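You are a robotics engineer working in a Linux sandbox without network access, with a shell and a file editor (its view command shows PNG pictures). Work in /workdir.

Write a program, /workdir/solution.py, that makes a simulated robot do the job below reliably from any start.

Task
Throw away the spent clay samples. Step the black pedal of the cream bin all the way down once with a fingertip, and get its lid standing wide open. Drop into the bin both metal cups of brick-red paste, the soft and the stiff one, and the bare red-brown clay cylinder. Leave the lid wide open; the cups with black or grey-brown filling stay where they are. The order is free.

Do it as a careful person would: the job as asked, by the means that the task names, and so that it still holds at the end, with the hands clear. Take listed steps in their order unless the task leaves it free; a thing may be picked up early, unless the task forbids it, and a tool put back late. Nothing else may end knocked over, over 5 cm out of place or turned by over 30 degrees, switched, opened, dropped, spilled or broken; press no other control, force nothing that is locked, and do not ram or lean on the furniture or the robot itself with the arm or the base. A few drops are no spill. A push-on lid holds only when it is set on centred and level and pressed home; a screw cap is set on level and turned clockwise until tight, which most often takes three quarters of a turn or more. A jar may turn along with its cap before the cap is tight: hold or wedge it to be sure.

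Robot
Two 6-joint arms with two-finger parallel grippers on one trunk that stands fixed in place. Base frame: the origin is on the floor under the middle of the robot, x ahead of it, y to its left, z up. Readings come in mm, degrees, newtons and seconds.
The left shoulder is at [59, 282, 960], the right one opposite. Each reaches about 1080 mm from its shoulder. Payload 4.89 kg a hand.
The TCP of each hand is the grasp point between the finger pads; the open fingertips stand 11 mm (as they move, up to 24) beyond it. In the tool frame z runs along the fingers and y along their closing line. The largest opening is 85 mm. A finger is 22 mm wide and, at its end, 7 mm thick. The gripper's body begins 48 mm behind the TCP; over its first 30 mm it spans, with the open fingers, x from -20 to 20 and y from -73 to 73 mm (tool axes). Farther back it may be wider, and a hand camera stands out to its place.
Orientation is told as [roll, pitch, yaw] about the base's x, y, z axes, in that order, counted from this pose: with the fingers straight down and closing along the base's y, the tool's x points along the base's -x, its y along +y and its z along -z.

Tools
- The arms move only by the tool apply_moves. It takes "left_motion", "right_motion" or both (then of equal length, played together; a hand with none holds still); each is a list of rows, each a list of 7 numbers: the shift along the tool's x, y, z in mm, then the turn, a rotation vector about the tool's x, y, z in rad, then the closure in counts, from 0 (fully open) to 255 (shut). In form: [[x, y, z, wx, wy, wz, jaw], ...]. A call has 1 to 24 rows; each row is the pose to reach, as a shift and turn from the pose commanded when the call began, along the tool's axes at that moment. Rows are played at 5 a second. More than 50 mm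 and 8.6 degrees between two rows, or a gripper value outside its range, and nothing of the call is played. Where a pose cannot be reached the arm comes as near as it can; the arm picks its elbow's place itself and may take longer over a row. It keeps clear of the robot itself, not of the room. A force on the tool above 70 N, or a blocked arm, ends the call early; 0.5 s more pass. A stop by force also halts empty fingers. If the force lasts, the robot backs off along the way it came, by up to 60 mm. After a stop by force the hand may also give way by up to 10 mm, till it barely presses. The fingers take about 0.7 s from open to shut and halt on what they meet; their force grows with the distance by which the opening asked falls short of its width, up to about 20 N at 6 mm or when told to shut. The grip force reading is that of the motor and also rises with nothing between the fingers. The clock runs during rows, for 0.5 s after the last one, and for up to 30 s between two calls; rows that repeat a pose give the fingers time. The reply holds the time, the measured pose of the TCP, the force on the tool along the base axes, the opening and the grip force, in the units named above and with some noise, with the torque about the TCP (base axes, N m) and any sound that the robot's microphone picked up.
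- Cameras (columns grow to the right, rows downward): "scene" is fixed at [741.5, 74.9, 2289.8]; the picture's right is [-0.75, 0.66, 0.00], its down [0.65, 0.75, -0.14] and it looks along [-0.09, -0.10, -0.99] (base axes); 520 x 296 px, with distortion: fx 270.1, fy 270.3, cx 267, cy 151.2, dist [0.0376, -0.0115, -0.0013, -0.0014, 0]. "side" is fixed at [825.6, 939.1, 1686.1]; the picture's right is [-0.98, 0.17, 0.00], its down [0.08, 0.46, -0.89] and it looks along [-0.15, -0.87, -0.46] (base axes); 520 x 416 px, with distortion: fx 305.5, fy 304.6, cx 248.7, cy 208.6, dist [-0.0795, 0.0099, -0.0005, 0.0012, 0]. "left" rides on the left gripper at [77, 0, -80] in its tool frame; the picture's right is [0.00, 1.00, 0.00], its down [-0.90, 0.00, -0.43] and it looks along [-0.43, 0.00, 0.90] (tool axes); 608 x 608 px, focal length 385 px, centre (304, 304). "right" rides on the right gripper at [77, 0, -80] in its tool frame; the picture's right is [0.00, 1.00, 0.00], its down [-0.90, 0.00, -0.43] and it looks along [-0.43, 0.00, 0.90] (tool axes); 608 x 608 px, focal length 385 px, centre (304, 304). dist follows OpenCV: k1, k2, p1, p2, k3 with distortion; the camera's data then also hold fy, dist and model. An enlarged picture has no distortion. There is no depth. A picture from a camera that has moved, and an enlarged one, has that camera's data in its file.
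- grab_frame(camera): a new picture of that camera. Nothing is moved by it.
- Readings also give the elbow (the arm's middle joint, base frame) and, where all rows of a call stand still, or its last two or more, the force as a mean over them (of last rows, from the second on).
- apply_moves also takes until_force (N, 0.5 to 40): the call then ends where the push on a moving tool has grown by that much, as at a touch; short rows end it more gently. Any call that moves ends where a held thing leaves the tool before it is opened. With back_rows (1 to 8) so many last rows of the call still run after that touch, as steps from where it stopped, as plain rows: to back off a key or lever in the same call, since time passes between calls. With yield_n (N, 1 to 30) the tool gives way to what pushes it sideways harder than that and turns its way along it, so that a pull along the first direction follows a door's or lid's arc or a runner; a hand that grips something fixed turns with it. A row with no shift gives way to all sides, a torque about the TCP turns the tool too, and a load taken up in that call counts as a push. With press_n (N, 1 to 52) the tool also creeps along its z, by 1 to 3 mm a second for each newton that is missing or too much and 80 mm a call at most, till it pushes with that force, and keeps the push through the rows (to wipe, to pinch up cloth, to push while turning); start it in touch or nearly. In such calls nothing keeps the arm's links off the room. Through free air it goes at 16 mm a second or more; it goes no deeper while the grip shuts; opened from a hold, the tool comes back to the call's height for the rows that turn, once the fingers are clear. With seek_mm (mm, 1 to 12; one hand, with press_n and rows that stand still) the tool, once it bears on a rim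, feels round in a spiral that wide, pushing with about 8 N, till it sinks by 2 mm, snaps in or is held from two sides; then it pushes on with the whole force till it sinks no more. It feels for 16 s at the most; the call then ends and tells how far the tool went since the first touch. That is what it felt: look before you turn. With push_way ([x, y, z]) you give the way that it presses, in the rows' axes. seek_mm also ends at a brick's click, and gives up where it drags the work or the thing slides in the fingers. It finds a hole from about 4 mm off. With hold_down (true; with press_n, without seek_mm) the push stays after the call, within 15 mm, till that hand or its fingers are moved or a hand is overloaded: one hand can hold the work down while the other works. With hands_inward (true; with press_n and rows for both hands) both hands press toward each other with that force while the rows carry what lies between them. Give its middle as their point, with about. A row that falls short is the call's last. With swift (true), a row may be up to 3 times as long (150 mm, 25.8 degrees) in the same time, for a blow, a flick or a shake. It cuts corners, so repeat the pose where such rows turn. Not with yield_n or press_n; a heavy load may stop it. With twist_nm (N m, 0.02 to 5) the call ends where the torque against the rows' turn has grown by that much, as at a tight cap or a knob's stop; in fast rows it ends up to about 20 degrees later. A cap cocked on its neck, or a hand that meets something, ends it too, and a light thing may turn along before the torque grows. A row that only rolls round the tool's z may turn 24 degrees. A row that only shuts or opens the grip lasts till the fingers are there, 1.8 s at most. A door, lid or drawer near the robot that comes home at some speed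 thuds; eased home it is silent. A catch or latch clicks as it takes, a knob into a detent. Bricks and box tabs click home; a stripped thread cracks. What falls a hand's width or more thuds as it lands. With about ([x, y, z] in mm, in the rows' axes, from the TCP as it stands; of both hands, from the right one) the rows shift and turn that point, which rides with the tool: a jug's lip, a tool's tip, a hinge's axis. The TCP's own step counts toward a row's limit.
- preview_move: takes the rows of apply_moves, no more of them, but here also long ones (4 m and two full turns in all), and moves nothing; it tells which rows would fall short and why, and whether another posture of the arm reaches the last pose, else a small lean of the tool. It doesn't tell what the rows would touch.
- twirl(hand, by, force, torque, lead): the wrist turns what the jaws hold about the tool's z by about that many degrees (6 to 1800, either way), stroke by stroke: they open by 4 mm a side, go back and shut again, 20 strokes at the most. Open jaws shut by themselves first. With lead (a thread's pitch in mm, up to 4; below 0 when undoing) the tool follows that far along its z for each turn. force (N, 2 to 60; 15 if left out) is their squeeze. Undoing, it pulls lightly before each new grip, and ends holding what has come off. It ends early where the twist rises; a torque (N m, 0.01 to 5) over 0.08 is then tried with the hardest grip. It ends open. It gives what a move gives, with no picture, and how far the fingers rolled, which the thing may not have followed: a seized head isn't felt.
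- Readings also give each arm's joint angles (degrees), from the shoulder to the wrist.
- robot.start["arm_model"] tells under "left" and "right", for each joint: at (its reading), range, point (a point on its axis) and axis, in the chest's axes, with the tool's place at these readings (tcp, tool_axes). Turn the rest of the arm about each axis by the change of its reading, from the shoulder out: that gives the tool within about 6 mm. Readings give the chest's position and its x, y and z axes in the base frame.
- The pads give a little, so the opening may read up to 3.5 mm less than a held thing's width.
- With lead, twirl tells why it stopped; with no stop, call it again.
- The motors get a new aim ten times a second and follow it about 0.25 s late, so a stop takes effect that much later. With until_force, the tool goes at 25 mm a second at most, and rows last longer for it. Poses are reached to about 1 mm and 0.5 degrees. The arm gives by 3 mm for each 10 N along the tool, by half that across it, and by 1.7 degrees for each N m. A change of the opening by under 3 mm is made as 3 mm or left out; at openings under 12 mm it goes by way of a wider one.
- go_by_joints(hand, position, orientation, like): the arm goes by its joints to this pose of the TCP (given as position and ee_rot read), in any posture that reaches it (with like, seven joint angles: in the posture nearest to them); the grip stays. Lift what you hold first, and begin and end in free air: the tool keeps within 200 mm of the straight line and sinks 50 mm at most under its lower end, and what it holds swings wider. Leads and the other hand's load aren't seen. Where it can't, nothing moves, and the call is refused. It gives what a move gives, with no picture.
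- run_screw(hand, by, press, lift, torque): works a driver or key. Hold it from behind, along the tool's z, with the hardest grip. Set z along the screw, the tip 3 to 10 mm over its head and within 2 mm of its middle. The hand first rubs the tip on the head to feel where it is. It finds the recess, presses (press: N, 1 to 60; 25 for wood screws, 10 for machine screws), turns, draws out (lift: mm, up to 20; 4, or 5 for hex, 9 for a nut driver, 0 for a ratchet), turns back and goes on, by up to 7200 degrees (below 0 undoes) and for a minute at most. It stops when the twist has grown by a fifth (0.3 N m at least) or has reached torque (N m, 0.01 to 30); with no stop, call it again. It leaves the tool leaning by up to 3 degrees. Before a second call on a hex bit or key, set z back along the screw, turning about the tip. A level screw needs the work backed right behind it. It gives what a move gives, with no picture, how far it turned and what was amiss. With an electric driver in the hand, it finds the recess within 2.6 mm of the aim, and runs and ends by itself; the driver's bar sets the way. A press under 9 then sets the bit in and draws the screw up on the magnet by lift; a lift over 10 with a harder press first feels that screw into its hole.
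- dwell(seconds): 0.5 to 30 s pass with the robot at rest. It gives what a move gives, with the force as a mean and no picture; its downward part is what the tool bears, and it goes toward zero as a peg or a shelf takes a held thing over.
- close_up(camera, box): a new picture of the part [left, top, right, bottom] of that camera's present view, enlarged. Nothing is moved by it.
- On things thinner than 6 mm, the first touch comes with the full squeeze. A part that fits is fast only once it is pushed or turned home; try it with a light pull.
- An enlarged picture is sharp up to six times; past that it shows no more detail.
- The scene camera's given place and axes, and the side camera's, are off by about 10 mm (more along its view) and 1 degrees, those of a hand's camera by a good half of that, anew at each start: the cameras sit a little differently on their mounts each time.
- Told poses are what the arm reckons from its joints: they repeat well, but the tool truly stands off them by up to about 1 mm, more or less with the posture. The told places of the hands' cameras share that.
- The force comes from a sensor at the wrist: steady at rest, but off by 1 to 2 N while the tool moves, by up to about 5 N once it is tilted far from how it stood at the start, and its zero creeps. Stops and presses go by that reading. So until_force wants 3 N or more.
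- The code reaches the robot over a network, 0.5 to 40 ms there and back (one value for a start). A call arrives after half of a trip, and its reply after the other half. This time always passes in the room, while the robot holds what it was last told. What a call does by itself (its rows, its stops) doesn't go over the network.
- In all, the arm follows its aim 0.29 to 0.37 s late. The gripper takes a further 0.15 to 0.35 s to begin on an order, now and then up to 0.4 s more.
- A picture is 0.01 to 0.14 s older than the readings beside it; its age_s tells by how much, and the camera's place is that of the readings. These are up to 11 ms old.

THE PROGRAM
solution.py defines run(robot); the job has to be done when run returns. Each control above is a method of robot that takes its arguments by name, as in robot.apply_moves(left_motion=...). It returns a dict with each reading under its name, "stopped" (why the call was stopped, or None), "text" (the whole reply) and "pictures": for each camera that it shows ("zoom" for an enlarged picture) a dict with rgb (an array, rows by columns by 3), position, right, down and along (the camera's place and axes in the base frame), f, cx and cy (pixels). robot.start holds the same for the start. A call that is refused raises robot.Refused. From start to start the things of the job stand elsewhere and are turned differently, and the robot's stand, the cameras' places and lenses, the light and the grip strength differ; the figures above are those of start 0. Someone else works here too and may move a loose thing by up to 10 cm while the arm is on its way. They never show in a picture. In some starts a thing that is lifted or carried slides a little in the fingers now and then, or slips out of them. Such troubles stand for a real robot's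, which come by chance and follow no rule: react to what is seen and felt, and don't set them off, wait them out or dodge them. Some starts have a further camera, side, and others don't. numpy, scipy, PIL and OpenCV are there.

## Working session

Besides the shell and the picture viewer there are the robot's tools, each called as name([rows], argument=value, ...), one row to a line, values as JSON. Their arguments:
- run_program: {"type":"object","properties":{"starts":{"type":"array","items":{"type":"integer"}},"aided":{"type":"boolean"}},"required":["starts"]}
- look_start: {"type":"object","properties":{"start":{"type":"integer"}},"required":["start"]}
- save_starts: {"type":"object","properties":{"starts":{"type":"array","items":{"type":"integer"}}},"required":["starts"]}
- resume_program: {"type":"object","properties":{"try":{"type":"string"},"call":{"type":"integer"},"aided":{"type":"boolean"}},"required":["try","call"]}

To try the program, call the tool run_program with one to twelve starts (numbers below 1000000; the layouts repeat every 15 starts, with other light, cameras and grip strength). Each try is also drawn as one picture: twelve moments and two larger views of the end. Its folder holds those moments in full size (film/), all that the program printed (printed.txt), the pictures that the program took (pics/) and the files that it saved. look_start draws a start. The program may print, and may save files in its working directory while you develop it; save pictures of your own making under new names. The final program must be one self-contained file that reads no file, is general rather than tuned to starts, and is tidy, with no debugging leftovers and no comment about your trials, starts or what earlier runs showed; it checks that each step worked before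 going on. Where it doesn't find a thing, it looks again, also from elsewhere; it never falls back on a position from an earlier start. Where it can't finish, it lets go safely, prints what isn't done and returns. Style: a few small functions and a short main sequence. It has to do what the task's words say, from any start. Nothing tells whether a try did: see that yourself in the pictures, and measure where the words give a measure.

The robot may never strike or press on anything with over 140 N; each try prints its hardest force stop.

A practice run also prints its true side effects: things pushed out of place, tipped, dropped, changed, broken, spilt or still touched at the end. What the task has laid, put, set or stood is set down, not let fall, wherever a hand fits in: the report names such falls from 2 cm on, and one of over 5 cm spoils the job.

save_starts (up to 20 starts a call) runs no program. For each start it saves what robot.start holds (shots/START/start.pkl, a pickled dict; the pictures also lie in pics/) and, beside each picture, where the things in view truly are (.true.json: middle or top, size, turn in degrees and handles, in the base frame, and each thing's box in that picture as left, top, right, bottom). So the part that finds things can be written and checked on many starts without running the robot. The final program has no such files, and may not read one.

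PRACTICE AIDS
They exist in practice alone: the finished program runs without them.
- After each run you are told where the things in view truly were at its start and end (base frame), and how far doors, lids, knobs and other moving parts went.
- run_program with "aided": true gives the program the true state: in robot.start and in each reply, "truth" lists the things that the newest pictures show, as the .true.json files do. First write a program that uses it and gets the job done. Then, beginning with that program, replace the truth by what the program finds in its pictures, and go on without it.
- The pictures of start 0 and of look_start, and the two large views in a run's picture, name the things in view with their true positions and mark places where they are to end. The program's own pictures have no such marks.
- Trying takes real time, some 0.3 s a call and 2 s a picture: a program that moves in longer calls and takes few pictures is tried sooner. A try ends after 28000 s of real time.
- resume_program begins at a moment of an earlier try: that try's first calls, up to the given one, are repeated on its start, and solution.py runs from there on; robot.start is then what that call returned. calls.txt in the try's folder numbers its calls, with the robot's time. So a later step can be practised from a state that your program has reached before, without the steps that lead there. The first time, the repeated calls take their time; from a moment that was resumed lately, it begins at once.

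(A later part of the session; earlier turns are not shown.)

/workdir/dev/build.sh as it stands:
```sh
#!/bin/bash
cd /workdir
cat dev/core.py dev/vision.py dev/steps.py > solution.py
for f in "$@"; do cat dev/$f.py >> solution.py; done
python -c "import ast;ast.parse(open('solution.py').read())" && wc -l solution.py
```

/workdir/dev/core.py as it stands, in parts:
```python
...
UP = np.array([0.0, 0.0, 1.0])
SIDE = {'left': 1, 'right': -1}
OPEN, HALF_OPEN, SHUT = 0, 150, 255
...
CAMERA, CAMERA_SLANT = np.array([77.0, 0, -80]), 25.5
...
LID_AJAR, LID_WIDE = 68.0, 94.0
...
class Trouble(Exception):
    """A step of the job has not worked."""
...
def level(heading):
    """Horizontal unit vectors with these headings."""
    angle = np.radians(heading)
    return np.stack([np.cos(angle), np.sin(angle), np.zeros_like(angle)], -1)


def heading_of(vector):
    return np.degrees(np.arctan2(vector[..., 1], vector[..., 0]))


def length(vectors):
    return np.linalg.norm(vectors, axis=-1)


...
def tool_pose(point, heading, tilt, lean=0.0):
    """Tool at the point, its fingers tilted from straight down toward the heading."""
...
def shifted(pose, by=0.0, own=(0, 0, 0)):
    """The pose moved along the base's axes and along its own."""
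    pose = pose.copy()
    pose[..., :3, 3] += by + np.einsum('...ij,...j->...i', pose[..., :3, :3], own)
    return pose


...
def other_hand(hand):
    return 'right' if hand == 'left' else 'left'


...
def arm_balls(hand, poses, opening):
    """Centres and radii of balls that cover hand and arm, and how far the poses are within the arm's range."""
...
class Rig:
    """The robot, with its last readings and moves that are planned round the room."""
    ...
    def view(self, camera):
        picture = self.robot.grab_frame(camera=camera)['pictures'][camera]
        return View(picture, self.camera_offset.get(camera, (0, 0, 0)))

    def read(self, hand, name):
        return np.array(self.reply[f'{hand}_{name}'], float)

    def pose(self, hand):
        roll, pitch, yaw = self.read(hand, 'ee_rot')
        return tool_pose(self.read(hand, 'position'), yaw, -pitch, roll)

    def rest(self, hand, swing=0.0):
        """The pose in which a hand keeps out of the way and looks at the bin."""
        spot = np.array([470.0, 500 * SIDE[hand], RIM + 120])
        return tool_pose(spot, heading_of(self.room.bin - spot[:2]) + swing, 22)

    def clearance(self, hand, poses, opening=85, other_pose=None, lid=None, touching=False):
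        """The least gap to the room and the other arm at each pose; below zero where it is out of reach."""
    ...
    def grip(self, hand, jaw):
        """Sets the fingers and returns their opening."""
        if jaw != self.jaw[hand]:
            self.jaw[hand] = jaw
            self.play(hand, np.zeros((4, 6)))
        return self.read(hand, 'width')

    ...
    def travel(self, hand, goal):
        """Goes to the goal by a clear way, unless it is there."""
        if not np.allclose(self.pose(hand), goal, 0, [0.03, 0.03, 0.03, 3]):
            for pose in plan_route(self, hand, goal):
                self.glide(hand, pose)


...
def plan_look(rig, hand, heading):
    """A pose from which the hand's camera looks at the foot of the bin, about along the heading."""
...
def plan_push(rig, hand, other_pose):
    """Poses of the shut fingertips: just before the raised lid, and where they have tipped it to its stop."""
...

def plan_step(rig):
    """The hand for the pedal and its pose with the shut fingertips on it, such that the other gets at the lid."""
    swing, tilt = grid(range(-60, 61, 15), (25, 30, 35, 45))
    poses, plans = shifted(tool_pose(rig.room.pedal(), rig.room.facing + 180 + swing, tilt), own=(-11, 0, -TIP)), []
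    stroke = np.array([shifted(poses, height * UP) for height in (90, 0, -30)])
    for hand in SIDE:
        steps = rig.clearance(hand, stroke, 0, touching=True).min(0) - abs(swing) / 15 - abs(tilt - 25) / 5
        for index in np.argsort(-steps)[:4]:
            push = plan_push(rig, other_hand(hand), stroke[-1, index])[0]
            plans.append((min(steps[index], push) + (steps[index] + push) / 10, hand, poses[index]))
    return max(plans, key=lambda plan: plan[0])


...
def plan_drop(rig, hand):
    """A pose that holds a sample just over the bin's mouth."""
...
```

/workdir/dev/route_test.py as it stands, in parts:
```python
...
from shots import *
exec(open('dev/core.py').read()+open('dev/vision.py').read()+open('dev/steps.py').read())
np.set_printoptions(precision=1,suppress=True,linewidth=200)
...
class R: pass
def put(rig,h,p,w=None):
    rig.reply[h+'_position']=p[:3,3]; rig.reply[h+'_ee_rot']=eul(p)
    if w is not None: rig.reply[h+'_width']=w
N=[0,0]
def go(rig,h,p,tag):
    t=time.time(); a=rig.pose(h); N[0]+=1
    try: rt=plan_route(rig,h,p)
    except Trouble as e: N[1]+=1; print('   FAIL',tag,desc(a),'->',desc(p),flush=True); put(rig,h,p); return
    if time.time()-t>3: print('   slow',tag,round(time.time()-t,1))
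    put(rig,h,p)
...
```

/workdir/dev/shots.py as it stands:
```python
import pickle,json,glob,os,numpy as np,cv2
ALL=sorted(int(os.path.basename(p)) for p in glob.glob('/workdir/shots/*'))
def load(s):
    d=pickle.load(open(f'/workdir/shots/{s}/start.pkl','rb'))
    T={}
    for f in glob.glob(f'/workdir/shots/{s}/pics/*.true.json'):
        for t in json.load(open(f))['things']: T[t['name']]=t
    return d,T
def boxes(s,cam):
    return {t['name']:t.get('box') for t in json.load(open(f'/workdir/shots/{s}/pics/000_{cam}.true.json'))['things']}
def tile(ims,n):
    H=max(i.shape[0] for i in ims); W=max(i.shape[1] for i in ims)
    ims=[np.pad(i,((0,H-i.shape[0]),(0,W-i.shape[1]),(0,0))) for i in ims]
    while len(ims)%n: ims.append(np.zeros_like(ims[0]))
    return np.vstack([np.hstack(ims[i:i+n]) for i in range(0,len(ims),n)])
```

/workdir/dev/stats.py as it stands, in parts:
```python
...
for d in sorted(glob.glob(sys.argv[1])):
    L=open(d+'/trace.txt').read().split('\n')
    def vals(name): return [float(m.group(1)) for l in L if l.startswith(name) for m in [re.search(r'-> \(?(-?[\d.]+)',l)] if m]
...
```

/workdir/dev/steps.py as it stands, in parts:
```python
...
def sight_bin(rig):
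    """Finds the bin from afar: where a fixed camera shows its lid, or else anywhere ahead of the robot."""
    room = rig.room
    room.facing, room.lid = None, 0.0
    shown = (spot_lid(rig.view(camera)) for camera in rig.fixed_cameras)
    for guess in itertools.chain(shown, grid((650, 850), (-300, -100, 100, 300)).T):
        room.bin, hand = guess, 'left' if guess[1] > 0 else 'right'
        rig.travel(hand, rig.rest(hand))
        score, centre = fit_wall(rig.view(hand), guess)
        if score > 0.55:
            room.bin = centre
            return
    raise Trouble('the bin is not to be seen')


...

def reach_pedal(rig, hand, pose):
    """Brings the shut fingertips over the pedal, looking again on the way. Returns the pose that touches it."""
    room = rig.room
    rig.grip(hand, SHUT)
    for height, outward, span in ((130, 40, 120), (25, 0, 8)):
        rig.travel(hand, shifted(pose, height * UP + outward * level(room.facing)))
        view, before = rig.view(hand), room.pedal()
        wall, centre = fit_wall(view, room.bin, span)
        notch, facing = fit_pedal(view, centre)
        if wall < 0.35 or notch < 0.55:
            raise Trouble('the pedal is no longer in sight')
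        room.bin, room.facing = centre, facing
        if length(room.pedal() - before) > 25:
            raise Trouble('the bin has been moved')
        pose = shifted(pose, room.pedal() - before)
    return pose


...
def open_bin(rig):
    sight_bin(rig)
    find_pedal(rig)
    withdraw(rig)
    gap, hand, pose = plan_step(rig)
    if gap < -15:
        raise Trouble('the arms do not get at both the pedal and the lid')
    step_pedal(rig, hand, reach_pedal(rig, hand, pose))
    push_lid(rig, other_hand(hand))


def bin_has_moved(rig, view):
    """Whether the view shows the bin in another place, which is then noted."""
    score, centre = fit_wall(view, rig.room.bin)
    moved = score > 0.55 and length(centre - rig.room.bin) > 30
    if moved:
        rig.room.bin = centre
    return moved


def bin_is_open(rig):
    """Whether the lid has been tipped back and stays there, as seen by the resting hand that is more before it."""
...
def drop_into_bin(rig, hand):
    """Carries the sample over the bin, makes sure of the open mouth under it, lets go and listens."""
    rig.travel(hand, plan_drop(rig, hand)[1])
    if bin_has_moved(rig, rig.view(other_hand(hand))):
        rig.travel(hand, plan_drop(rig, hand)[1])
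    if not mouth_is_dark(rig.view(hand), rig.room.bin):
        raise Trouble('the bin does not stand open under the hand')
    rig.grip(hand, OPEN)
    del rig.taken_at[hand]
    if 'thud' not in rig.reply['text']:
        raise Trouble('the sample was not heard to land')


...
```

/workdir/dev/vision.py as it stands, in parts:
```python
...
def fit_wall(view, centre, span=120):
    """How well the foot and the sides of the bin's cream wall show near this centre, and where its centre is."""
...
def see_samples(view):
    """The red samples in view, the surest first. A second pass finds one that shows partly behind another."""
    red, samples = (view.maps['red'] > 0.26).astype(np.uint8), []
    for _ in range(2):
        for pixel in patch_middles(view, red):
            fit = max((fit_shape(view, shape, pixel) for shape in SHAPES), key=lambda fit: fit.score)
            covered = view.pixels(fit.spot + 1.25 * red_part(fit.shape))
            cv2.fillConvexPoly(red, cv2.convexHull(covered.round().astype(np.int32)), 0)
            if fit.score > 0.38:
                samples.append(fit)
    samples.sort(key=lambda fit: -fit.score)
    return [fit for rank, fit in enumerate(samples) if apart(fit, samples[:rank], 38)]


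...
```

```bash
cd /workdir; python - <<'EOF'
import re,glob,numpy as np
dev=[];sc=[]
for d in glob.glob('runs/01[567]_*'):
    L=open(d+'/trace.txt').read().split('\n'); after=False
    for l in L:
        if l.startswith('plan_step'): after=True
        m=re.match(r'fit_wall \(, \[(.*?)\]\) -> \(([\d.]+), \[(.*?)\]',l)
        if m and after:
            dev.append(np.hypot(*(np.array(m.group(1).split(),float)-np.array(m.group(3).split(),float)))); sc.append(float(m.group(2)))
print(len(dev),np.percentile(dev,[50,90,99,100]),np.percentile(sc,[0,1,10,50]))
s=open('dev/steps.py').read()
def rep(a,b):
    global s
    assert s.count(a)==1,(a,s.count(a)); s=s.replace(a,b)
old='''def bin_has_moved(rig, view):
    """Whether the view shows the bin in another place, which is then noted."""
    score, centre = fit_wall(view, rig.room.bin)
    moved = score > 0.55 and length(centre - rig.room.bin) > 30
    if moved:
        rig.room.bin = centre
    return moved


'''
rep(old,'')
rep('def reach_pedal(rig, hand, pose):','''def follow_bin(rig, view):
    """Notes the bin's new place if the view shows that it has been moved. Returns whether it has."""
    score, centre = fit_wall(view, rig.room.bin)
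    moved = score > 0.55 and length(centre - rig.room.bin) > 30
    if moved:
        rig.room.bin = centre
    return moved


def reach_pedal(rig, hand, pose):''')
rep('''    room = rig.room
    rig.grip(hand, SHUT)
    for height''','''    room = rig.room
    if follow_bin(rig, rig.view(hand)):
        raise Trouble('the bin has been moved')
    rig.grip(hand, SHUT)
    for height''')
rep("    bin_has_moved(rig, view)\n","    follow_bin(rig, view)\n")
rep('''    rig.travel(hand, plan_drop(rig, hand)[1])
    if bin_has_moved(rig, rig.view(other_hand(hand))):
        rig.travel(hand, plan_drop(rig, hand)[1])
''','''    for _ in range(2):
        follow_bin(rig, rig.view(other_hand(hand)))
        rig.travel(hand, plan_drop(rig, hand)[1])
''')
open('dev/steps.py','w').write(s)
EOF
dev/build.sh trace inject2
```

```text
229 [ 4.97144848 11.59068627 23.32871144 23.66131231] [0.72 0.72 0.73 0.8 ]
862 solution.py
```

run_program(starts=[2,3], aided=true)

```text
start 2: the program ran to its end; ended at 340 s after 158 calls; force stops 0; side effects: none; picture: runs/019_start2/film.png
truly, at the start (base frame, mm): pedal middle [875.0, -177.0, 909.0], turned to -0.0 degrees (shut 0.0, open 6.0); pedal bin lid middle [840.0, -32.0, 1233.0], turned to -0.0 degrees (shut 0.0, open 94.0); stiff paste cup middle [778.0, 270.0, 895.0], turned -48.0 degrees; pedal bin middle [840.0, -31.0, 1042.0], turned 13.0 degrees; stiff clay core middle [829.0, 513.0, 908.0], turned 46.0 degrees; soft paste cup middle [1047.0, 240.0, 899.0], turned 165.0 degrees
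truly, at the end (base frame, mm): pedal middle [874.0, -177.0, 909.0], turned to -0.0 degrees (shut 0.0, open 6.0); pedal bin lid middle [805.0, 113.0, 1344.0], turned to 94.0 degrees (shut 0.0, open 94.0); stiff paste cup middle [853.0, -81.0, 919.0], turned -55.0 degrees; pedal bin middle [839.0, -31.0, 1042.0], turned 13.0 degrees; stiff clay core middle [874.0, 19.0, 913.0], turned -42.0 degrees; soft paste cup middle [785.0, -75.0, 919.0], turned -162.0 degrees
truly, parts that move: pedal turns from 0 (shut) to 6 (open) degrees: -0 at the start, -0 to 6.5 on the way, -0 at the end; pedal bin lid turns from 0 (shut) to 94 (open) degrees: -0 at the start, -0 to 94 on the way, 94 at the end; sealant penetrometer power switch turns from -7 (shut) to 7 (open) degrees: 7 at the start, 7 to 7 on the way, 7 at the end; sealant penetrometer zero button slides from 0 (shut) to 4 (open) mm: -0 at the start, -0 to -0 on the way, -0 at the end; sealant penetrometer start button slides from 0 (shut) to 4 (open) mm: -0 at the start, -0 to -0 on the way, -0 at the end; sealant penetrometer cone slides from 0 (shut) to 35 (open) mm: 0 at the start, 0 to 0 on the way, 0 at the end; bath cabinet left drawer slides from 0 (shut) to 360 (open) mm: 0 at the start, 0 to 0 on the way, 0 at the end; bath cabinet right drawer slides from 0 (shut) to 360 (open) mm: 0 at the start, 0 to 0 on the way, 0 at the end
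Trouble: the bin has been moved
Trouble: the right arm does not get to its goal
The samples are in the bin and its lid stands wide open.

start 3: the program ran to its end; ended at 264 s after 136 calls; force stops 0; side effects: none; picture: runs/019_start3/film.png
truly, at the start (base frame, mm): pedal middle [546.0, 201.0, 909.0], turned to -0.0 degrees (shut 0.0, open 6.0); pedal bin lid middle [643.0, 314.0, 1233.0], turned to -0.0 degrees (shut 0.0, open 94.0); stiff paste cup middle [269.0, 695.0, 895.0], turned -64.0 degrees; pedal bin middle [644.0, 315.0, 1042.0], turned -41.0 degrees; stiff clay core middle [398.0, 735.0, 908.0], turned -74.0 degrees; soft paste cup middle [543.0, 765.0, 899.0], turned 78.0 degrees
truly, at the end (base frame, mm): pedal middle [544.0, 253.0, 909.0], turned to -0.0 degrees (shut 0.0, open 6.0); pedal bin lid middle [786.0, 426.0, 1344.0], turned to 94.0 degrees (shut 0.0, open 94.0); stiff paste cup middle [656.0, 414.0, 926.0], turned 67.0 degrees; pedal bin middle [666.0, 340.0, 1042.0], turned -55.0 degrees; stiff clay core middle [617.0, 330.0, 913.0], turned -84.0 degrees; soft paste cup middle [750.0, 337.0, 925.0], turned 84.0 degrees; sealant penetrometer head middle [831.0, 687.0, 1334.0], slid to 0.0 (shut 0.0, open 88.0); sealant penetrometer cone middle [817.0, 668.0, 1181.0], slid to 0.0 (shut 0.0, open 35.0)
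truly, parts that move: pedal turns from 0 (shut) to 6 (open) degrees: -0 at the start, -0 to 6.5 on the way, -0 at the end; pedal bin lid turns from 0 (shut) to 94 (open) degrees: -0 at the start, -0 to 94 on the way, 94 at the end; sealant penetrometer head slides from 0 (shut) to 88 (open) mm: 0 at the start, 0 to 0 on the way, 0 at the end; sealant penetrometer cone slides from 0 (shut) to 35 (open) mm: 0 at the start, 0 to 0 on the way, 0 at the end; sealant penetrometer start button slides from 0 (shut) to 4 (open) mm: -0 at the start, -0 to -0 on the way, -0 at the end; sealant penetrometer zero button slides from 0 (shut) to 4 (open) mm: -0 at the start, -0 to -0 on the way, -0 at the end; sealant penetrometer power switch turns from -7 (shut) to 7 (open) degrees: 7 at the start, 7 to 7 on the way, 7 at the end; bath cabinet left drawer slides from 0 (shut) to 360 (open) mm: 0 at the start, 0 to 0 on the way, 0 at the end
Trouble: the bin has been moved
The samples are in the bin and its lid stands wide open.
```

```bash
cd /workdir; grep -n "fit_wall\|fit_pedal\|RAISED\|plan_step\|plan_route\|plan_look" runs/019_start2/trace.txt | cut -c1-190 | sed -n '14,42p'; python - <<'EOF'
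import re,glob,numpy as np
for d in sorted(glob.glob('runs/01[56]_*')):
    L=open(d+'/trace.txt').read().split('\n'); after=False; o={}
    for i,l in enumerate(L):
        if l.startswith('plan_step'): after=True
        m=re.match(r'fit_wall \(, \[(.*?)\]\) -> \(([\d.]+), \[(.*?)\]',l)
        if m and after:
            h='left' if 'left' in L[i-1] else 'right'
            o[h]=max(o.get(h,0),round(float(np.hypot(*(np.array(m.group(1).split(),float)-np.array(m.group(3).split(),float))))))
    print(d[5:],o,end='; ')
EOF
grep -n "" runs/019_start2/calls.txt | sed -n '20,50p' | tr '\n' ';'
```

```text
28:plan_route (, left, P[ 470.  500. 1337.] h-55 t22) -> (P[ 470.  500. 1337.] h-55 t22)  [0.0s]
30:plan_route (, right, P[ 679.8 -279.8 1109.2] h58 t32) -> (P[ 679.8 -279.8 1109.2] h58 t32)  [0.0s]
34:fit_wall (, [836.19 -30.16]) -> (0.74, [842.35 -26.37])  [0.1s]
35:fit_pedal (, [842.35 -26.37]) -> (0.84, -78.42)  [0.0s]
37:plan_route (, right, P[ 470. -500. 1337.] h45 t22) -> (P[ 470. -500. 1337.] h45 t22)  [0.0s]
39:plan_step () -> (0.90, right, P[ 923.8 -235.9  940. ] h87 t35)  [0.6s]
41:fit_wall (, [892.35 -76.37]) -> (0.77, [845.58 -24.1 ])  [0.1s]
42:plan_route (, right, P[ 470. -500. 1337.] h52 t22) -> (P[ 470. -500. 1337.] h52 t22)  [0.0s]
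48:fit_wall (, [840. -30.]) -> (0.78, [846.09 -23.36])  [0.1s]
49:plan_look (, right, 18.42) -> (20.00, P[ 566.6 -116.4 1109.2] h18 t32)  [0.0s]
51:plan_route (, right, P[ 566.6 -116.4 1109.2] h18 t32) -> (P[ 566.6 -116.4 1109.2] h18 t32)  [0.0s]
55:fit_wall (, [846.09 -23.36]) -> (0.90, [843.58 -29.34])  [0.1s]
56:fit_pedal (, [843.58 -29.34]) -> (0.00, -242.27)  [0.0s]
57:plan_look (, left, -21.99) -> (20.00, P[ 570.4   81.  1109.2] h-22 t32)  [0.0s]
58:plan_route (, right, P[ 470. -500. 1337.] h52 t22) -> (P[ 470. -500. 1337.] h52 t22)  [0.0s]
60:plan_route (, left, P[ 570.4   81.  1109.2] h-22 t32) -> (P[ 570.4   81.  1109.2] h-22 t32)  [0.0s]
64:fit_wall (, [843.58 -29.34]) -> (0.89, [837.37 -30.72])  [0.1s]
65:fit_pedal (, [837.37 -30.72]) -> (0.00, 77.03)  [0.0s]
66:plan_look (, right, 57.90) -> (20.00, P[ 680.8 -280.3 1109.2] h58 t32)  [0.0s]
67:plan_route (, left, P[ 470.  500. 1337.] h-55 t22) -> (P[ 470.  500. 1337.] h-55 t22)  [0.0s]
69:plan_route (, right, P[ 680.8 -280.3 1109.2] h58 t32) -> (P[ 680.8 -280.3 1109.2] h58 t32)  [0.0s]
73:fit_wall (, [837.37 -30.72]) -> (0.74, [841.93 -27.21])  [0.1s]
74:fit_pedal (, [841.93 -27.21]) -> (0.81, -76.58)  [0.0s]
76:plan_route (, right, P[ 470. -500. 1337.] h52 t22) -> (P[ 470. -500. 1337.] h52 t22)  [0.0s]
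78:plan_step () -> (6.06, right, P[ 879.7 -185.5  940. ] h103 t35)  [0.6s]
80:fit_wall (, [841.93 -27.21]) -> (0.78, [845.72 -24.19])  [0.1s]
82:plan_route (, right, P[ 889.  -224.4 1070. ] h103 t35) -> (P[ 889.  -224.4 1070. ] h103 t35)  [0.0s]
84:plan_route (, right, P[ 470. -500. 1337.] h52 t22) -> (P[ 470. -500. 1337.] h52 t22)  [0.0s]
89:fit_wall (, [840. -30.]) -> (0.78, [845.63 -23.51])  [0.1s]
015_start18 {'right': 8}; 015_start204 {'right': 7, 'left': 17}; 015_start210 {'right': 2}; 015_start212 {'right': 3}; 015_start213 {'right': 5}; 015_start219 {'right': 4, 'left': 13}; 016_start213 {'right': 4}; 016_start215 {'left': 9, 'right': 7}; 016_start216 {'left': 4, 'right': 10}; 016_start217 {'left': 24, 'right': 4}; 016_start218 {'left': 5, 'right': 5}; 016_start220 {'left': 17, 'right': 12}; 016_start221 {'left': 8, 'right': 5}; 016_start222 {'right': 9}; 016_start223 {'right': 7}; 016_start224 {'left': 9, 'right': 2}; 016_start226 {'right': 2}; 016_start228 {'right': 14}; 20:20 44.3 s apply_moves;21:21 44.9 s grab_frame;22:22 46.7 s apply_moves;23:23 46.8 s grab_frame;24:24 46.9 s grab_frame;25:25 49.0 s apply_moves;26:26 53.7 s apply_moves;27:27 53.7 s grab_frame;28:28 53.8 s grab_frame;29:29 58.6 s apply_moves;30:30 60.8 s apply_moves;31:31 65.7 s apply_moves;32:32 65.7 s grab_frame;33:33 65.8 s grab_frame;34:34 70.8 s apply_moves;35:35 74.8 s apply_moves;36:36 74.9 s grab_frame;37:37 75.0 s grab_frame;38:38 77.3 s apply_moves;39:39 81.4 s apply_moves;40:40 83.6 s apply_moves;41:41 84.3 s grab_frame;42:42 86.8 s apply_moves;43:43 91.9 s apply_moves;44:44 92.9 s apply_moves;45:45 94.0 s apply_moves;46:46 95.0 s apply_moves;47:47 96.0 s apply_moves;48:48 101.5 s apply_moves;49:49 102.9 s apply_moves;50:50 105.3 s apply_moves;
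```

```bash
cd /workdir; cat > dev/probe.py <<'EOF'


def run(robot):
    rig = Rig(robot); rig.jaw['right'] = SHUT
    rig.room.bin = np.array([841.9, -27.2]); rig.room.facing = -76.6
    print(robot.start['text'][:900])
    goal = tool_pose(np.array([889, -224.4, 1070.]), 103.4, 35)
    for name, g in [('goal', goal), ('x-10', shifted(goal, np.array([-10, 0, 0.]))), ('x+10', shifted(goal, np.array([10, 0, 0.]))), ('z-40', shifted(goal, -40 * UP)), ('z-105', shifted(goal, -105 * UP - 40 * level(-76.6))), ('z-160', shifted(goal, -160 * UP - 40 * level(-76.6)))]:
        step = np.linalg.inv(rig.pose('right')) @ g
        row = [*map(float, step[:3, 3]), *map(float, Rotation.from_matrix(step[:3, :3]).as_rotvec()), 255]
        print(name, 'model reach', arm_balls('right', g, 0)[2].round(1), robot.preview_move(right_motion=[row])['text'][:400])
EOF
dev/build.sh probe
```

```text
825 solution.py
```

resume_program(try="runs/019_start2", call=47, aided=true)

```text
start 2: the program crashed; ended at 96 s after 0 calls; force stops 0; side effects: none; picture: runs/020_start2/film.png
truly, at the start (base frame, mm): pedal middle [875.0, -177.0, 909.0], turned to -0.0 degrees (shut 0.0, open 6.0); pedal bin lid middle [840.0, -32.0, 1233.0], turned to -0.0 degrees (shut 0.0, open 94.0); stiff paste cup middle [778.0, 270.0, 895.0], turned -48.0 degrees; pedal bin middle [840.0, -31.0, 1042.0], turned 13.0 degrees; stiff clay core middle [829.0, 513.0, 908.0], turned 46.0 degrees; soft paste cup middle [1047.0, 240.0, 899.0], turned 165.0 degrees
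truly, at the end (base frame, mm): pedal middle [875.0, -177.0, 909.0], turned to -0.0 degrees (shut 0.0, open 6.0); pedal bin lid middle [840.0, -32.0, 1233.0], turned to -0.0 degrees (shut 0.0, open 94.0); stiff paste cup middle [778.0, 270.0, 895.0], turned -48.0 degrees; pedal bin middle [840.0, -31.0, 1042.0], turned 13.0 degrees; stiff clay core middle [829.0, 513.0, 908.0], turned 46.0 degrees; soft paste cup middle [1047.0, 240.0, 899.0], turned 165.0 degrees; sealant penetrometer start button middle [1051.0, -80.0, 979.0], slid to -0.0 (shut 0.0, open 4.0); wet soil tin middle [1050.0, -260.0, 884.0], turned -90.0 degrees; asphalt specimen middle [1080.0, -400.0, 902.0], turned 171.0 degrees; joint sealant tin middle [1200.0, -55.0, 1060.0], turned 180.0 degrees; sealant penetrometer middle [1180.0, -55.0, 1177.0], turned -90.0 degrees; sealant penetrometer cone middle [1200.0, -55.0, 1181.0], slid to 0.0 (shut 0.0, open 35.0)
truly, parts that move: pedal turns from 0 (shut) to 6 (open) degrees: -0 at the start, -0 to -0 on the way, -0 at the end; pedal bin lid turns from 0 (shut) to 94 (open) degrees: -0 at the start, -0 to -0 on the way, -0 at the end; sealant penetrometer power switch turns from -7 (shut) to 7 (open) degrees: 7 at the start, 7 to 7 on the way, 7 at the end; sealant penetrometer zero button slides from 0 (shut) to 4 (open) mm: -0 at the start, -0 to -0 on the way, -0 at the end; sealant penetrometer cone slides from 0 (shut) to 35 (open) mm: 0 at the start, 0 to 0 on the way, 0 at the end; sealant penetrometer start button slides from 0 (shut) to 4 (open) mm: -0 at the start, -0 to -0 on the way, -0 at the end
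Traceback (most recent call last):
  File "solution.py", line 818, in run
    rig = Rig(robot); rig.jaw['right'] = SHUT
  File "solution.py", line 207, in __init__
    self.room = Room(spot_lid(View(robot.start['pictures']['scene'])))
                                   ~~~~~~~~~~~~~~~~~~~~~~~^^^^^^^^^
KeyError: 'scene'
```

```bash
cd /workdir; sed -i "s/    rig = Rig(robot); rig.jaw/    robot.start['pictures'] = robot.grab_frame(camera='scene')['pictures']; rig = Rig(robot); rig.jaw/" dev/probe.py; dev/build.sh probe
```

```text
825 solution.py
```

resume_program(try="runs/019_start2", call=47, aided=true)

```text
start 2: the program ran to its end; ended at 96 s after 7 calls; force stops 0; side effects: none; picture: runs/021_start2/film.png
truly, at the start (base frame, mm): pedal middle [875.0, -177.0, 909.0], turned to -0.0 degrees (shut 0.0, open 6.0); pedal bin lid middle [840.0, -32.0, 1233.0], turned to -0.0 degrees (shut 0.0, open 94.0); stiff paste cup middle [778.0, 270.0, 895.0], turned -48.0 degrees; pedal bin middle [840.0, -31.0, 1042.0], turned 13.0 degrees; stiff clay core middle [829.0, 513.0, 908.0], turned 46.0 degrees; soft paste cup middle [1047.0, 240.0, 899.0], turned 165.0 degrees
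truly, at the end (base frame, mm): pedal middle [875.0, -177.0, 909.0], turned to -0.0 degrees (shut 0.0, open 6.0); pedal bin lid middle [840.0, -32.0, 1233.0], turned to -0.0 degrees (shut 0.0, open 94.0); stiff paste cup middle [778.0, 270.0, 895.0], turned -48.0 degrees; pedal bin middle [840.0, -31.0, 1042.0], turned 13.0 degrees; stiff clay core middle [829.0, 513.0, 908.0], turned 46.0 degrees; soft paste cup middle [1047.0, 240.0, 899.0], turned 165.0 degrees; sealant penetrometer start button middle [1051.0, -80.0, 979.0], slid to -0.0 (shut 0.0, open 4.0); wet soil tin middle [1050.0, -260.0, 884.0], turned -90.0 degrees; asphalt specimen middle [1080.0, -400.0, 902.0], turned 171.0 degrees; joint sealant tin middle [1200.0, -55.0, 1060.0], turned 180.0 degrees; sealant penetrometer middle [1180.0, -55.0, 1177.0], turned -90.0 degrees; sealant penetrometer cone middle [1200.0, -55.0, 1181.0], slid to 0.0 (shut 0.0, open 35.0)
truly, parts that move: pedal turns from 0 (shut) to 6 (open) degrees: -0 at the start, -0 to -0 on the way, -0 at the end; pedal bin lid turns from 0 (shut) to 94 (open) degrees: -0 at the start, -0 to -0 on the way, -0 at the end; sealant penetrometer start button slides from 0 (shut) to 4 (open) mm: -0 at the start, -0 to -0 on the way, -0 at the end; sealant penetrometer cone slides from 0 (shut) to 35 (open) mm: 0 at the start, 0 to 0 on the way, 0 at the end
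t: 96.0
left_position: [467.6, 498.5, 1336.9]
left_ee_rot: [0.2, -21.8, -55.1]
left_wrist_force: [-1.2, -1.2, 1.0]
left_ft_torque: [0.19, -0.1, 0.11]
left_width: 85.0
left_gripper_force: 0.1
left_joint angles: [-43.4, -10.9, 0.0, 71.9, 57.9, 68.4, -99.1]
left_elbow: [6.0, 359.9, 1376.9]
right_position: [884.7, -225.2, 1068.7]
right_ee_rot: [-0.6, -35.2, 103.5]
right_wrist_force: [0.6, 0.5, 0.6]
right_ft_torque: [-0.09, 0.09, 0.06]
right_width: 0.0
right_gripper_force: 33.1
right_joint angles: [-5.1, 65.7, 0.0, 1.4, 55.1, 56.7, -111.9]
right_elbow: [446.1, -446.9, 1134.9]
right hand out of reach, approached as far as the arm can: row 2 (row 2: joint 3 at its end (1 is at the shoulder); short by 3.0 mm and 0.0 degrees)
right joints allow a turn about the tool's z of: [280.0, -60.0]
chest position: [0.0, 0.1, 959.9]
chest axes: [[1.0, 0.0, 0.0], [0.0, 1.0, 0.0], [0.0, 0.0, 1.0]]
goal model reach -16.0 right hand would fall short: row 1 (row 1: joint 3 at its end (1 is at the shoulder); short by 4.0 mm and 1.0 degrees; no clear posture reaches the last pose from here; it does with the tool turned by [3.0, -12.0, -9.0] degrees about the base axes)
x-10 model reach -6.8 every row is in reach
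x+10 model reach -25.2 right hand would fall short: row 1 (row 1: joint 3 at its end (1 is at the shoulder); short by 14.0 mm and 1.0 degrees; no clear posture reaches the last pose from here; it does with the tool turned by [3.0, -12.0, -9.0] degrees about the base axes)
z-40 model reach -0.8 every row is in reach
z-105 model reach 26.9 every row is in reach
z-160 model reach 40.7 every row is in reach
```

```bash
cd /workdir; python - <<'EOF'
def edit(f,pairs):
    s=open(f).read()
    for a,b in pairs:
        assert s.count(a)==1,(a,s.count(a)); s=s.replace(a,b)
    open(f,'w').write(s)
edit('dev/core.py',[
("    stroke = np.array([shifted(poses, height * UP) for height in (90, 0, -30)])\n",
 "    stroke = np.array([over_pedal(rig.room, poses, height) for height in (90, 0, -30)])\n"),
('def plan_step(rig):','''def over_pedal(room, pose, height):
    """The pose so far above the one that touches the pedal; a high one also keeps off the bin's wall."""
    return shifted(pose, height * UP + max(0, height - 25) / 2 * level(room.facing))


def plan_step(rig):''')])
edit('dev/steps.py',[
("""    for height, outward, span in ((130, 40, 120), (25, 0, 8)):
        rig.travel(hand, shifted(pose, height * UP + outward * level(room.facing)))
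""","""    for height, span in ((90, 120), (25, 8)):
        rig.travel(hand, over_pedal(room, pose, height))
"""),
("length(centre - rig.room.bin) > 30","length(centre - rig.room.bin) > 40")])
EOF
cat > /tmp/lay.py <<'EOF'
import sys; sys.path.insert(0,'dev')
from shots import *
for s in range(15):
    d,T=load(s); p=d['pictures']['scene']
    print(s,{k.replace('paste ','').replace('pedal ',''):(np.round(v['centre'][:2]).astype(int).tolist(),v.get('yaw')) for k,v in T.items() if k not in('pedal','pedal bin lid')}, np.round(p['position']).tolist(), round(np.degrees(np.arctan2(p['right'][1],p['right'][0]))))
EOF
python /tmp/lay.py; for s in 0 1 2 3 4 5 6 7 8 9 10 11 12 13 14; do python - <<EOF
import json,glob
o={}
for f in glob.glob('runs/*_start*/pics/*.true.json'): pass
EOF
break; done; ls runs/019_start2 runs/019_start2/pics | head -20
```

```text
0 {'stiff cup': ([715, -37], 158.0), 'bin': ([730, -250], -90.0), 'stiff clay core': ([686, 435], 116.0), 'soft cup': ([897, 109], -72.0)} [742.0, 75.0, 2290.0] 139
1 {'stiff cup': ([819, -16], 8.0), 'bin': ([780, -200], -90.0), 'stiff clay core': ([824, 415], 165.0), 'soft cup': ([945, 189], -160.0)} [346.0, -109.0, 2211.0] -78
2 {'stiff cup': ([778, 270], -48.0), 'bin': ([840, -31], 13.0), 'stiff clay core': ([829, 513], 46.0), 'soft cup': ([1047, 240], 165.0)} [932.0, 214.0, 2272.0] 142
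3 {'stiff cup': ([269, 695], -64.0), 'bin': ([644, 315], -41.0), 'stiff clay core': ([398, 735], -74.0), 'soft cup': ([543, 765], 78.0)} [62.0, 234.0, 2284.0] -90
4 {'stiff cup': ([641, 159], 146.0), 'bin': ([684, -158], -82.0), 'stiff clay core': ([701, 464], -68.0), 'soft cup': ([923, 99], -148.0)} [697.0, 166.0, 2274.0] 167
5 {'stiff cup': ([826, 131], 11.0), 'bin': ([780, -250], -90.0), 'stiff clay core': ([703, 328], 115.0), 'soft cup': ([986, 126], -1.0)} [495.0, -299.0, 2194.0] -55
6 {'stiff cup': ([792, -15], -76.0), 'bin': ([730, -200], -90.0), 'stiff clay core': ([653, 308], 31.0), 'soft cup': ([921, 182], 37.0)} [576.0, 218.0, 2254.0] -172
7 {'stiff cup': ([738, 224], -58.0), 'bin': ([730, -150], -90.0), 'stiff clay core': ([790, 416], 125.0), 'soft cup': ([896, 167], 28.0)} [324.0, -74.0, 2214.0] -78
8 {'stiff cup': ([745, 147], -75.0), 'bin': ([780, -200], -90.0), 'stiff clay core': ([882, 375], 47.0), 'soft cup': ([977, 186], 68.0)} [382.0, -82.0, 2229.0] -82
9 {'stiff cup': ([654, 35], 124.0), 'bin': ([740, -154], 2.0), 'stiff clay core': ([623, 127], 141.0), 'soft cup': ([926, 86], 176.0)} [857.0, 10.0, 2218.0] 107
10 {'stiff cup': ([680, 218], 110.0), 'bin': ([739, -223], -95.0), 'stiff clay core': ([673, 462], 133.0), 'soft cup': ([950, 145], -116.0)} [739.0, 131.0, 2292.0] 168
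11 {'stiff cup': ([799, 137], 160.0), 'bin': ([730, -250], -90.0), 'stiff clay core': ([688, 96], -7.0), 'soft cup': ([912, 136], -110.0)} [518.0, -191.0, 2258.0] -84
12 {'stiff cup': ([688, 209], -151.0), 'bin': ([693, -37], -81.0), 'stiff clay core': ([715, 427], -43.0), 'soft cup': ([933, 231], 7.0)} [504.0, 158.0, 2265.0] -147
13 {'stiff cup': ([679, 226], 35.0), 'bin': ([780, -150], -90.0), 'stiff clay core': ([744, 372], -152.0), 'soft cup': ([944, 169], 3.0)} [683.0, 305.0, 2209.0] 174
14 {'stiff cup': ([833, 335], 65.0), 'bin': ([780, -150], -90.0), 'stiff clay core': ([810, 438], 50.0), 'soft cup': ([955, 242], 143.0)} [748.0, 252.0, 2259.0] 174
runs/019_start2:
calls.txt
film
film.png
pics
printed.txt
solution.py
trace.txt

runs/019_start2/pics:
000_left.json
000_left.png
000_right.json
000_right.png
000_scene.json
000_scene.png
000_side.json
000_side.png
004_scene.json
004_scene.png
```

```bash
cd /workdir; cat > dev/plan_test.py <<'EOF'
import sys; sys.path.insert(0,'dev'); A=sys.argv[1:]; sys.argv=['x']
from route_test import *
d0,_=load(0)
def chain(b,facing,tag):
    r=R(); r.start=dict(d0); rig=Rig(r); room=rig.room; room.bin=np.array(b,float); n0=N[1]
    for h in SIDE: go(rig,h,rig.rest(h),'rest')
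    seen=None; gauged=set()
    for swing,hand in itertools.product((20,60,90),('right','left')):
        if seen is None or hand not in gauged:
            gap,pose=plan_look(rig,hand,heading_of(room.bin)-swing*SIDE[hand])
            if gap>0:
                gauged.add(hand); go(rig,hand,pose,'look'); cam=shifted(pose,own=CAMERA)[:2,3]
                off=abs((heading_of(cam-room.bin)-facing+180)%360-180)
                if off<55 and seen is None: seen=round(off)
                go(rig,hand,rig.rest(hand),'look back')
    room.facing=facing; gap,h,p=plan_step(rig); o=other_hand(h); s=pu=None
    if gap>-15:
        s=[round(float(rig.clearance(h,over_pedal(room,p,z),0,touching=True))) for z in (90,25,-30)]
        put(rig,h,rig.pose(h),0); go(rig,h,over_pedal(room,p,90),'pedal'); put(rig,h,shifted(p,-30*UP)); room.lid=LID_AJAR
        pu,a,e=plan_push(rig,o,rig.pose(h)); put(rig,o,rig.pose(o),0); go(rig,o,a,'push'); room.lid=LID_WIDE; go(rig,o,rig.rest(o),'push back')
        put(rig,h,shifted(p,50*UP)); go(rig,h,rig.rest(h),'pedal back')
    room.lid=LID_WIDE
    print(tag,np.round(b),round(facing),'seen',seen,len(gauged),'plan',round(gap),h,s,pu and round(pu),'drop',[round(plan_drop(rig,x)[0]) for x in SIDE],'ROUTEFAIL'*(N[1]>n0),flush=True)
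rng=np.random.default_rng(int(A[1]))
if A[0]=='known':
    for s in [2,2,2,2,2,2,9,9,9,3,3,0,5,12,13]:
        T=load(s)[1]; chain(np.array(T['pedal bin']['centre'][:2])+rng.normal(0,4,2),T['pedal bin']['yaw']-90+rng.normal(0,2),s)
else:
    for k in range(int(A[2])):
        b=np.array([rng.uniform(680,850),rng.uniform(-280,0),0]); f=rng.choice([180,180,-90,90,135,-135])+rng.uniform(-15,15); rot=rng.choice([0,0,45,-45])
        b=Rotation.from_euler('z',rot,degrees=True).apply(b)[:2]
        if rot: b=b+rng.normal(0,50,2)+[0,100*(rot<0)]
        chain(b,f+rot,f'rot{rot} f{f:.0f}')
EOF
export OMP_NUM_THREADS=1; (python dev/plan_test.py known 1; python dev/plan_test.py syn 3 15) > /tmp/a.txt 2>&1 & python dev/plan_test.py syn 2 32 > /tmp/b.txt 2>&1; wait; cat /tmp/a.txt /tmp/b.txt
```

```text
2 [841. -28.] -76 seen 46 2 plan 6 right [20, 19, 19] 4 drop [16, 20] 
2 [835. -27.] -76 seen 46 2 plan 6 right [20, 20, 20] 4 drop [16, 20] 
2 [838. -29.] -76 seen 46 2 plan 6 right [20, 20, 20] 4 drop [16, 20] 
2 [841. -31.] -76 seen 46 2 plan 6 right [20, 20, 20] 4 drop [16, 20] 
2 [837. -32.] -78 seen 44 2 plan 7 right [20, 20, 20] 5 drop [16, 20] 
2 [842. -31.] -78 seen 45 2 plan 6 right [20, 20, 20] 4 drop [16, 20] 
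9 [ 737. -155.] -88 seen 44 2 plan 6 right [20, 20, 20] 4 drop [16, 20] 
9 [ 739. -149.] -86 seen 45 2 plan 6 right [20, 20, 20] 4 drop [16, 20] 
9 [ 729. -162.] -88 seen 44 2 plan 6 right [20, 20, 20] 4 drop [16, 20] 
3 [642. 316.] -131 seen 3 2 plan 20 right [20, 20, 20] 17 drop [20, 19] 
3 [652. 311.] -132 seen 3 2 plan 20 right [20, 20, 20] 17 drop [20, 19] 
0 [ 738. -247.] -179 seen 0 2 plan 21 left [20, 20, 20] 17 drop [18, 20] 
5 [ 778. -257.] -180 seen 1 2 plan 21 left [20, 20, 20] 17 drop [16, 20] 
12 [693. -42.] -172 seen 9 2 plan 21 left [20, 20, 20] 17 drop [20, 20] 
13 [ 780. -154.] -180 seen 9 2 plan 21 left [20, 20, 20] 17 drop [19, 20] 
rot-45 f182 [ 317. -553.] 137 seen 2 2 plan -80 right None None drop [0, 15] 
rot45 f123 [716. 354.] 168 seen 18 2 plan 19 right [20, 20, 20] 17 drop [20, 14] 
rot45 f194 [639. 439.] 239 seen 4 2 plan 21 right [20, 20, 20] 17 drop [20, 13] 
rot0 f-121 [ 798. -198.] -121 seen 53 2 plan 13 right [20, 20, 20] 11 drop [18, 20] 
rot-45 f183 [ 478. -566.] 138 seen 13 2 plan -30 left None None drop [-33, 19] 
rot0 f78 [685. -82.] 78 seen 35 2 plan 13 left [20, 20, 20] 10 drop [20, 16] 
rot0 f-131 [792. -19.] -131 seen 30 2 plan 20 left [20, 20, 20] 17 drop [20, 20] 
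rot45 f172 [484. 479.] 217 seen 28 2 plan 6 right [20, 12, 12] 17 drop [19, 13] 
rot0 f-127 [796. -50.] -127 seen 36 2 plan 19 left [20, 20, 20] 17 drop [20, 20] 
rot-45 f87 [ 464. -674.] 42 seen 37 2 plan -101 left None None drop [-124, 20] 
rot-45 f83 [ 385. -594.] 38 seen 25 2 plan 16 left [20, 20, 20] 14 drop [-32, 18] 
rot0 f142 [ 784. -225.] 142 seen 42 2 plan 21 left [20, 20, 20] 17 drop [18, 20] 
rot-45 f-144 [ 440. -522.] -189 seen 21 2 plan -92 right None None drop [-12, 18] 
rot45 f-121 [646. 539.] -76 seen 44 2 plan 17 right [20, 20, 20] 14 drop [20, -83] 
rot0 f171 [ 689. -177.] 171 seen 15 2 plan 21 left [20, 20, 20] 17 drop [20, 20] 
rot-45 f-102 [ 463. -494.] -147 seen 20 2 plan -41 right None None drop [6, 18] 
rot0 f95 [ 712. -265.] 95 seen 45 2 plan 17 left [20, 20, 20] 14 drop [18, 20] 
rot0 f140 [ 776. -238.] 140 seen 43 2 plan 21 left [20, 20, 20] 17 drop [18, 20] 
rot-45 f-130 [ 465. -549.] -175 seen 42 2 plan -4 right [20, 2, 2] 5 drop [-18, 18] 
rot-45 f143 [ 375. -480.] 98 seen 50 2 plan 17 left [20, 20, 20] 14 drop [14, 18] 
rot0 f123 [760. -86.] 123 seen 30 2 plan 19 right [20, 20, 20] 17 drop [20, 20] 
rot45 f100 [539. 496.] 145 seen 17 2 plan 1 left [20, 20, 20] -1 drop [20, -9] 
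rot-45 f-92 [ 475. -433.] -137 seen 12 2 plan -40 right None None drop [17, 19] 
rot45 f175 [668. 547.] 220 seen 19 2 plan 21 right [20, 20, 20] 17 drop [20, -101] 
rot45 f89 [691. 363.] 134 seen 54 2 plan 12 left [20, 20, 20] 9 drop [20, 14] 
rot45 f143 [518. 483.] 188 seen 22 2 plan -77 right None None drop [20, 2] 
rot45 f123 [658. 372.] 168 seen 21 2 plan 14 left [20, 20, 20] 12 drop [20, 16] 
rot0 f94 [ 697. -154.] 94 seen 54 2 plan 17 left [20, 20, 20] 14 drop [20, 20] 
rot-45 f137 [ 553. -458.] 92 seen 28 2 plan 18 left [20, 20, 20] 14 drop [13, 20] 
rot45 f182 [771. 430.] 227 seen 2 2 plan 21 right [20, 20, 20] 17 drop [20, -68] 
rot0 f174 [838. -60.] 174 seen 22 2 plan 21 left [20, 20, 20] 17 drop [19, 20] 
rot0 f77 [682. -48.] 77 seen 39 2 plan 11 left [20, 20, 20] 8 drop [20, 16] 
rot0 f166 [ 847. -155.] 166 seen 23 2 plan 21 left [20, 20, 20] 17 drop [18, 20] 
rot45 f120 [631. 367.] 165 seen 25 2 plan 5 left [20, 12, 12] 12 drop [20, 18] 
rot45 f174 [692. 441.] 219 seen 14 2 plan 21 right [20, 20, 20] 17 drop [20, -30] 
rot45 f-127 [738. 279.] -82 seen 17 2 plan 17 right [20, 20, 20] 14 drop [20, 18] 
rot-45 f-124 [ 515. -509.] -169 seen 43 2 plan 7 right [20, 20, 20] 5 drop [-4, 19] 
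rot0 f-142 [ 846. -108.] -142 seen 25 2 plan 20 left [20, 20, 20] 17 drop [18, 20] 
rot0 f99 [ 786. -172.] 99 seen 49 2 plan 17 left [20, 20, 20] 14 drop [19, 20] 
rot-45 f87 [ 423. -599.] 42 seen 23 2 plan 16 left [20, 20, 20] 14 drop [-43, 18] 
rot45 f171 [702. 477.] 216 seen 18 2 plan 21 right [20, 20, 20] 17 drop [20, -64] 
rot-45 f185 [ 256. -581.] 140 seen 6 2 plan -89 right None None drop [-34, 13] 
rot0 f104 [759. -51.] 104 seen 52 2 plan 17 left [20, 20, 20] 14 drop [20, 20] 
rot45 f-94 [674. 466.] -49 seen 36 2 plan -41 right None None drop [17, -40] 
rot45 f96 [632. 493.] 141 seen 17 2 plan 7 left [20, 20, 20] 5 drop [20, -39] 
rot45 f-76 [610. 273.] -31 seen 35 2 plan 6 right [20, 20, 20] 4 drop [-5, 20] 
rot0 f178 [ 845. -205.] 178 seen 9 2 plan 21 left [20, 20, 20] 17 drop [14, 20] 
```

```bash
cd /workdir; dev/build.sh trace
```

```text
850 solution.py
```

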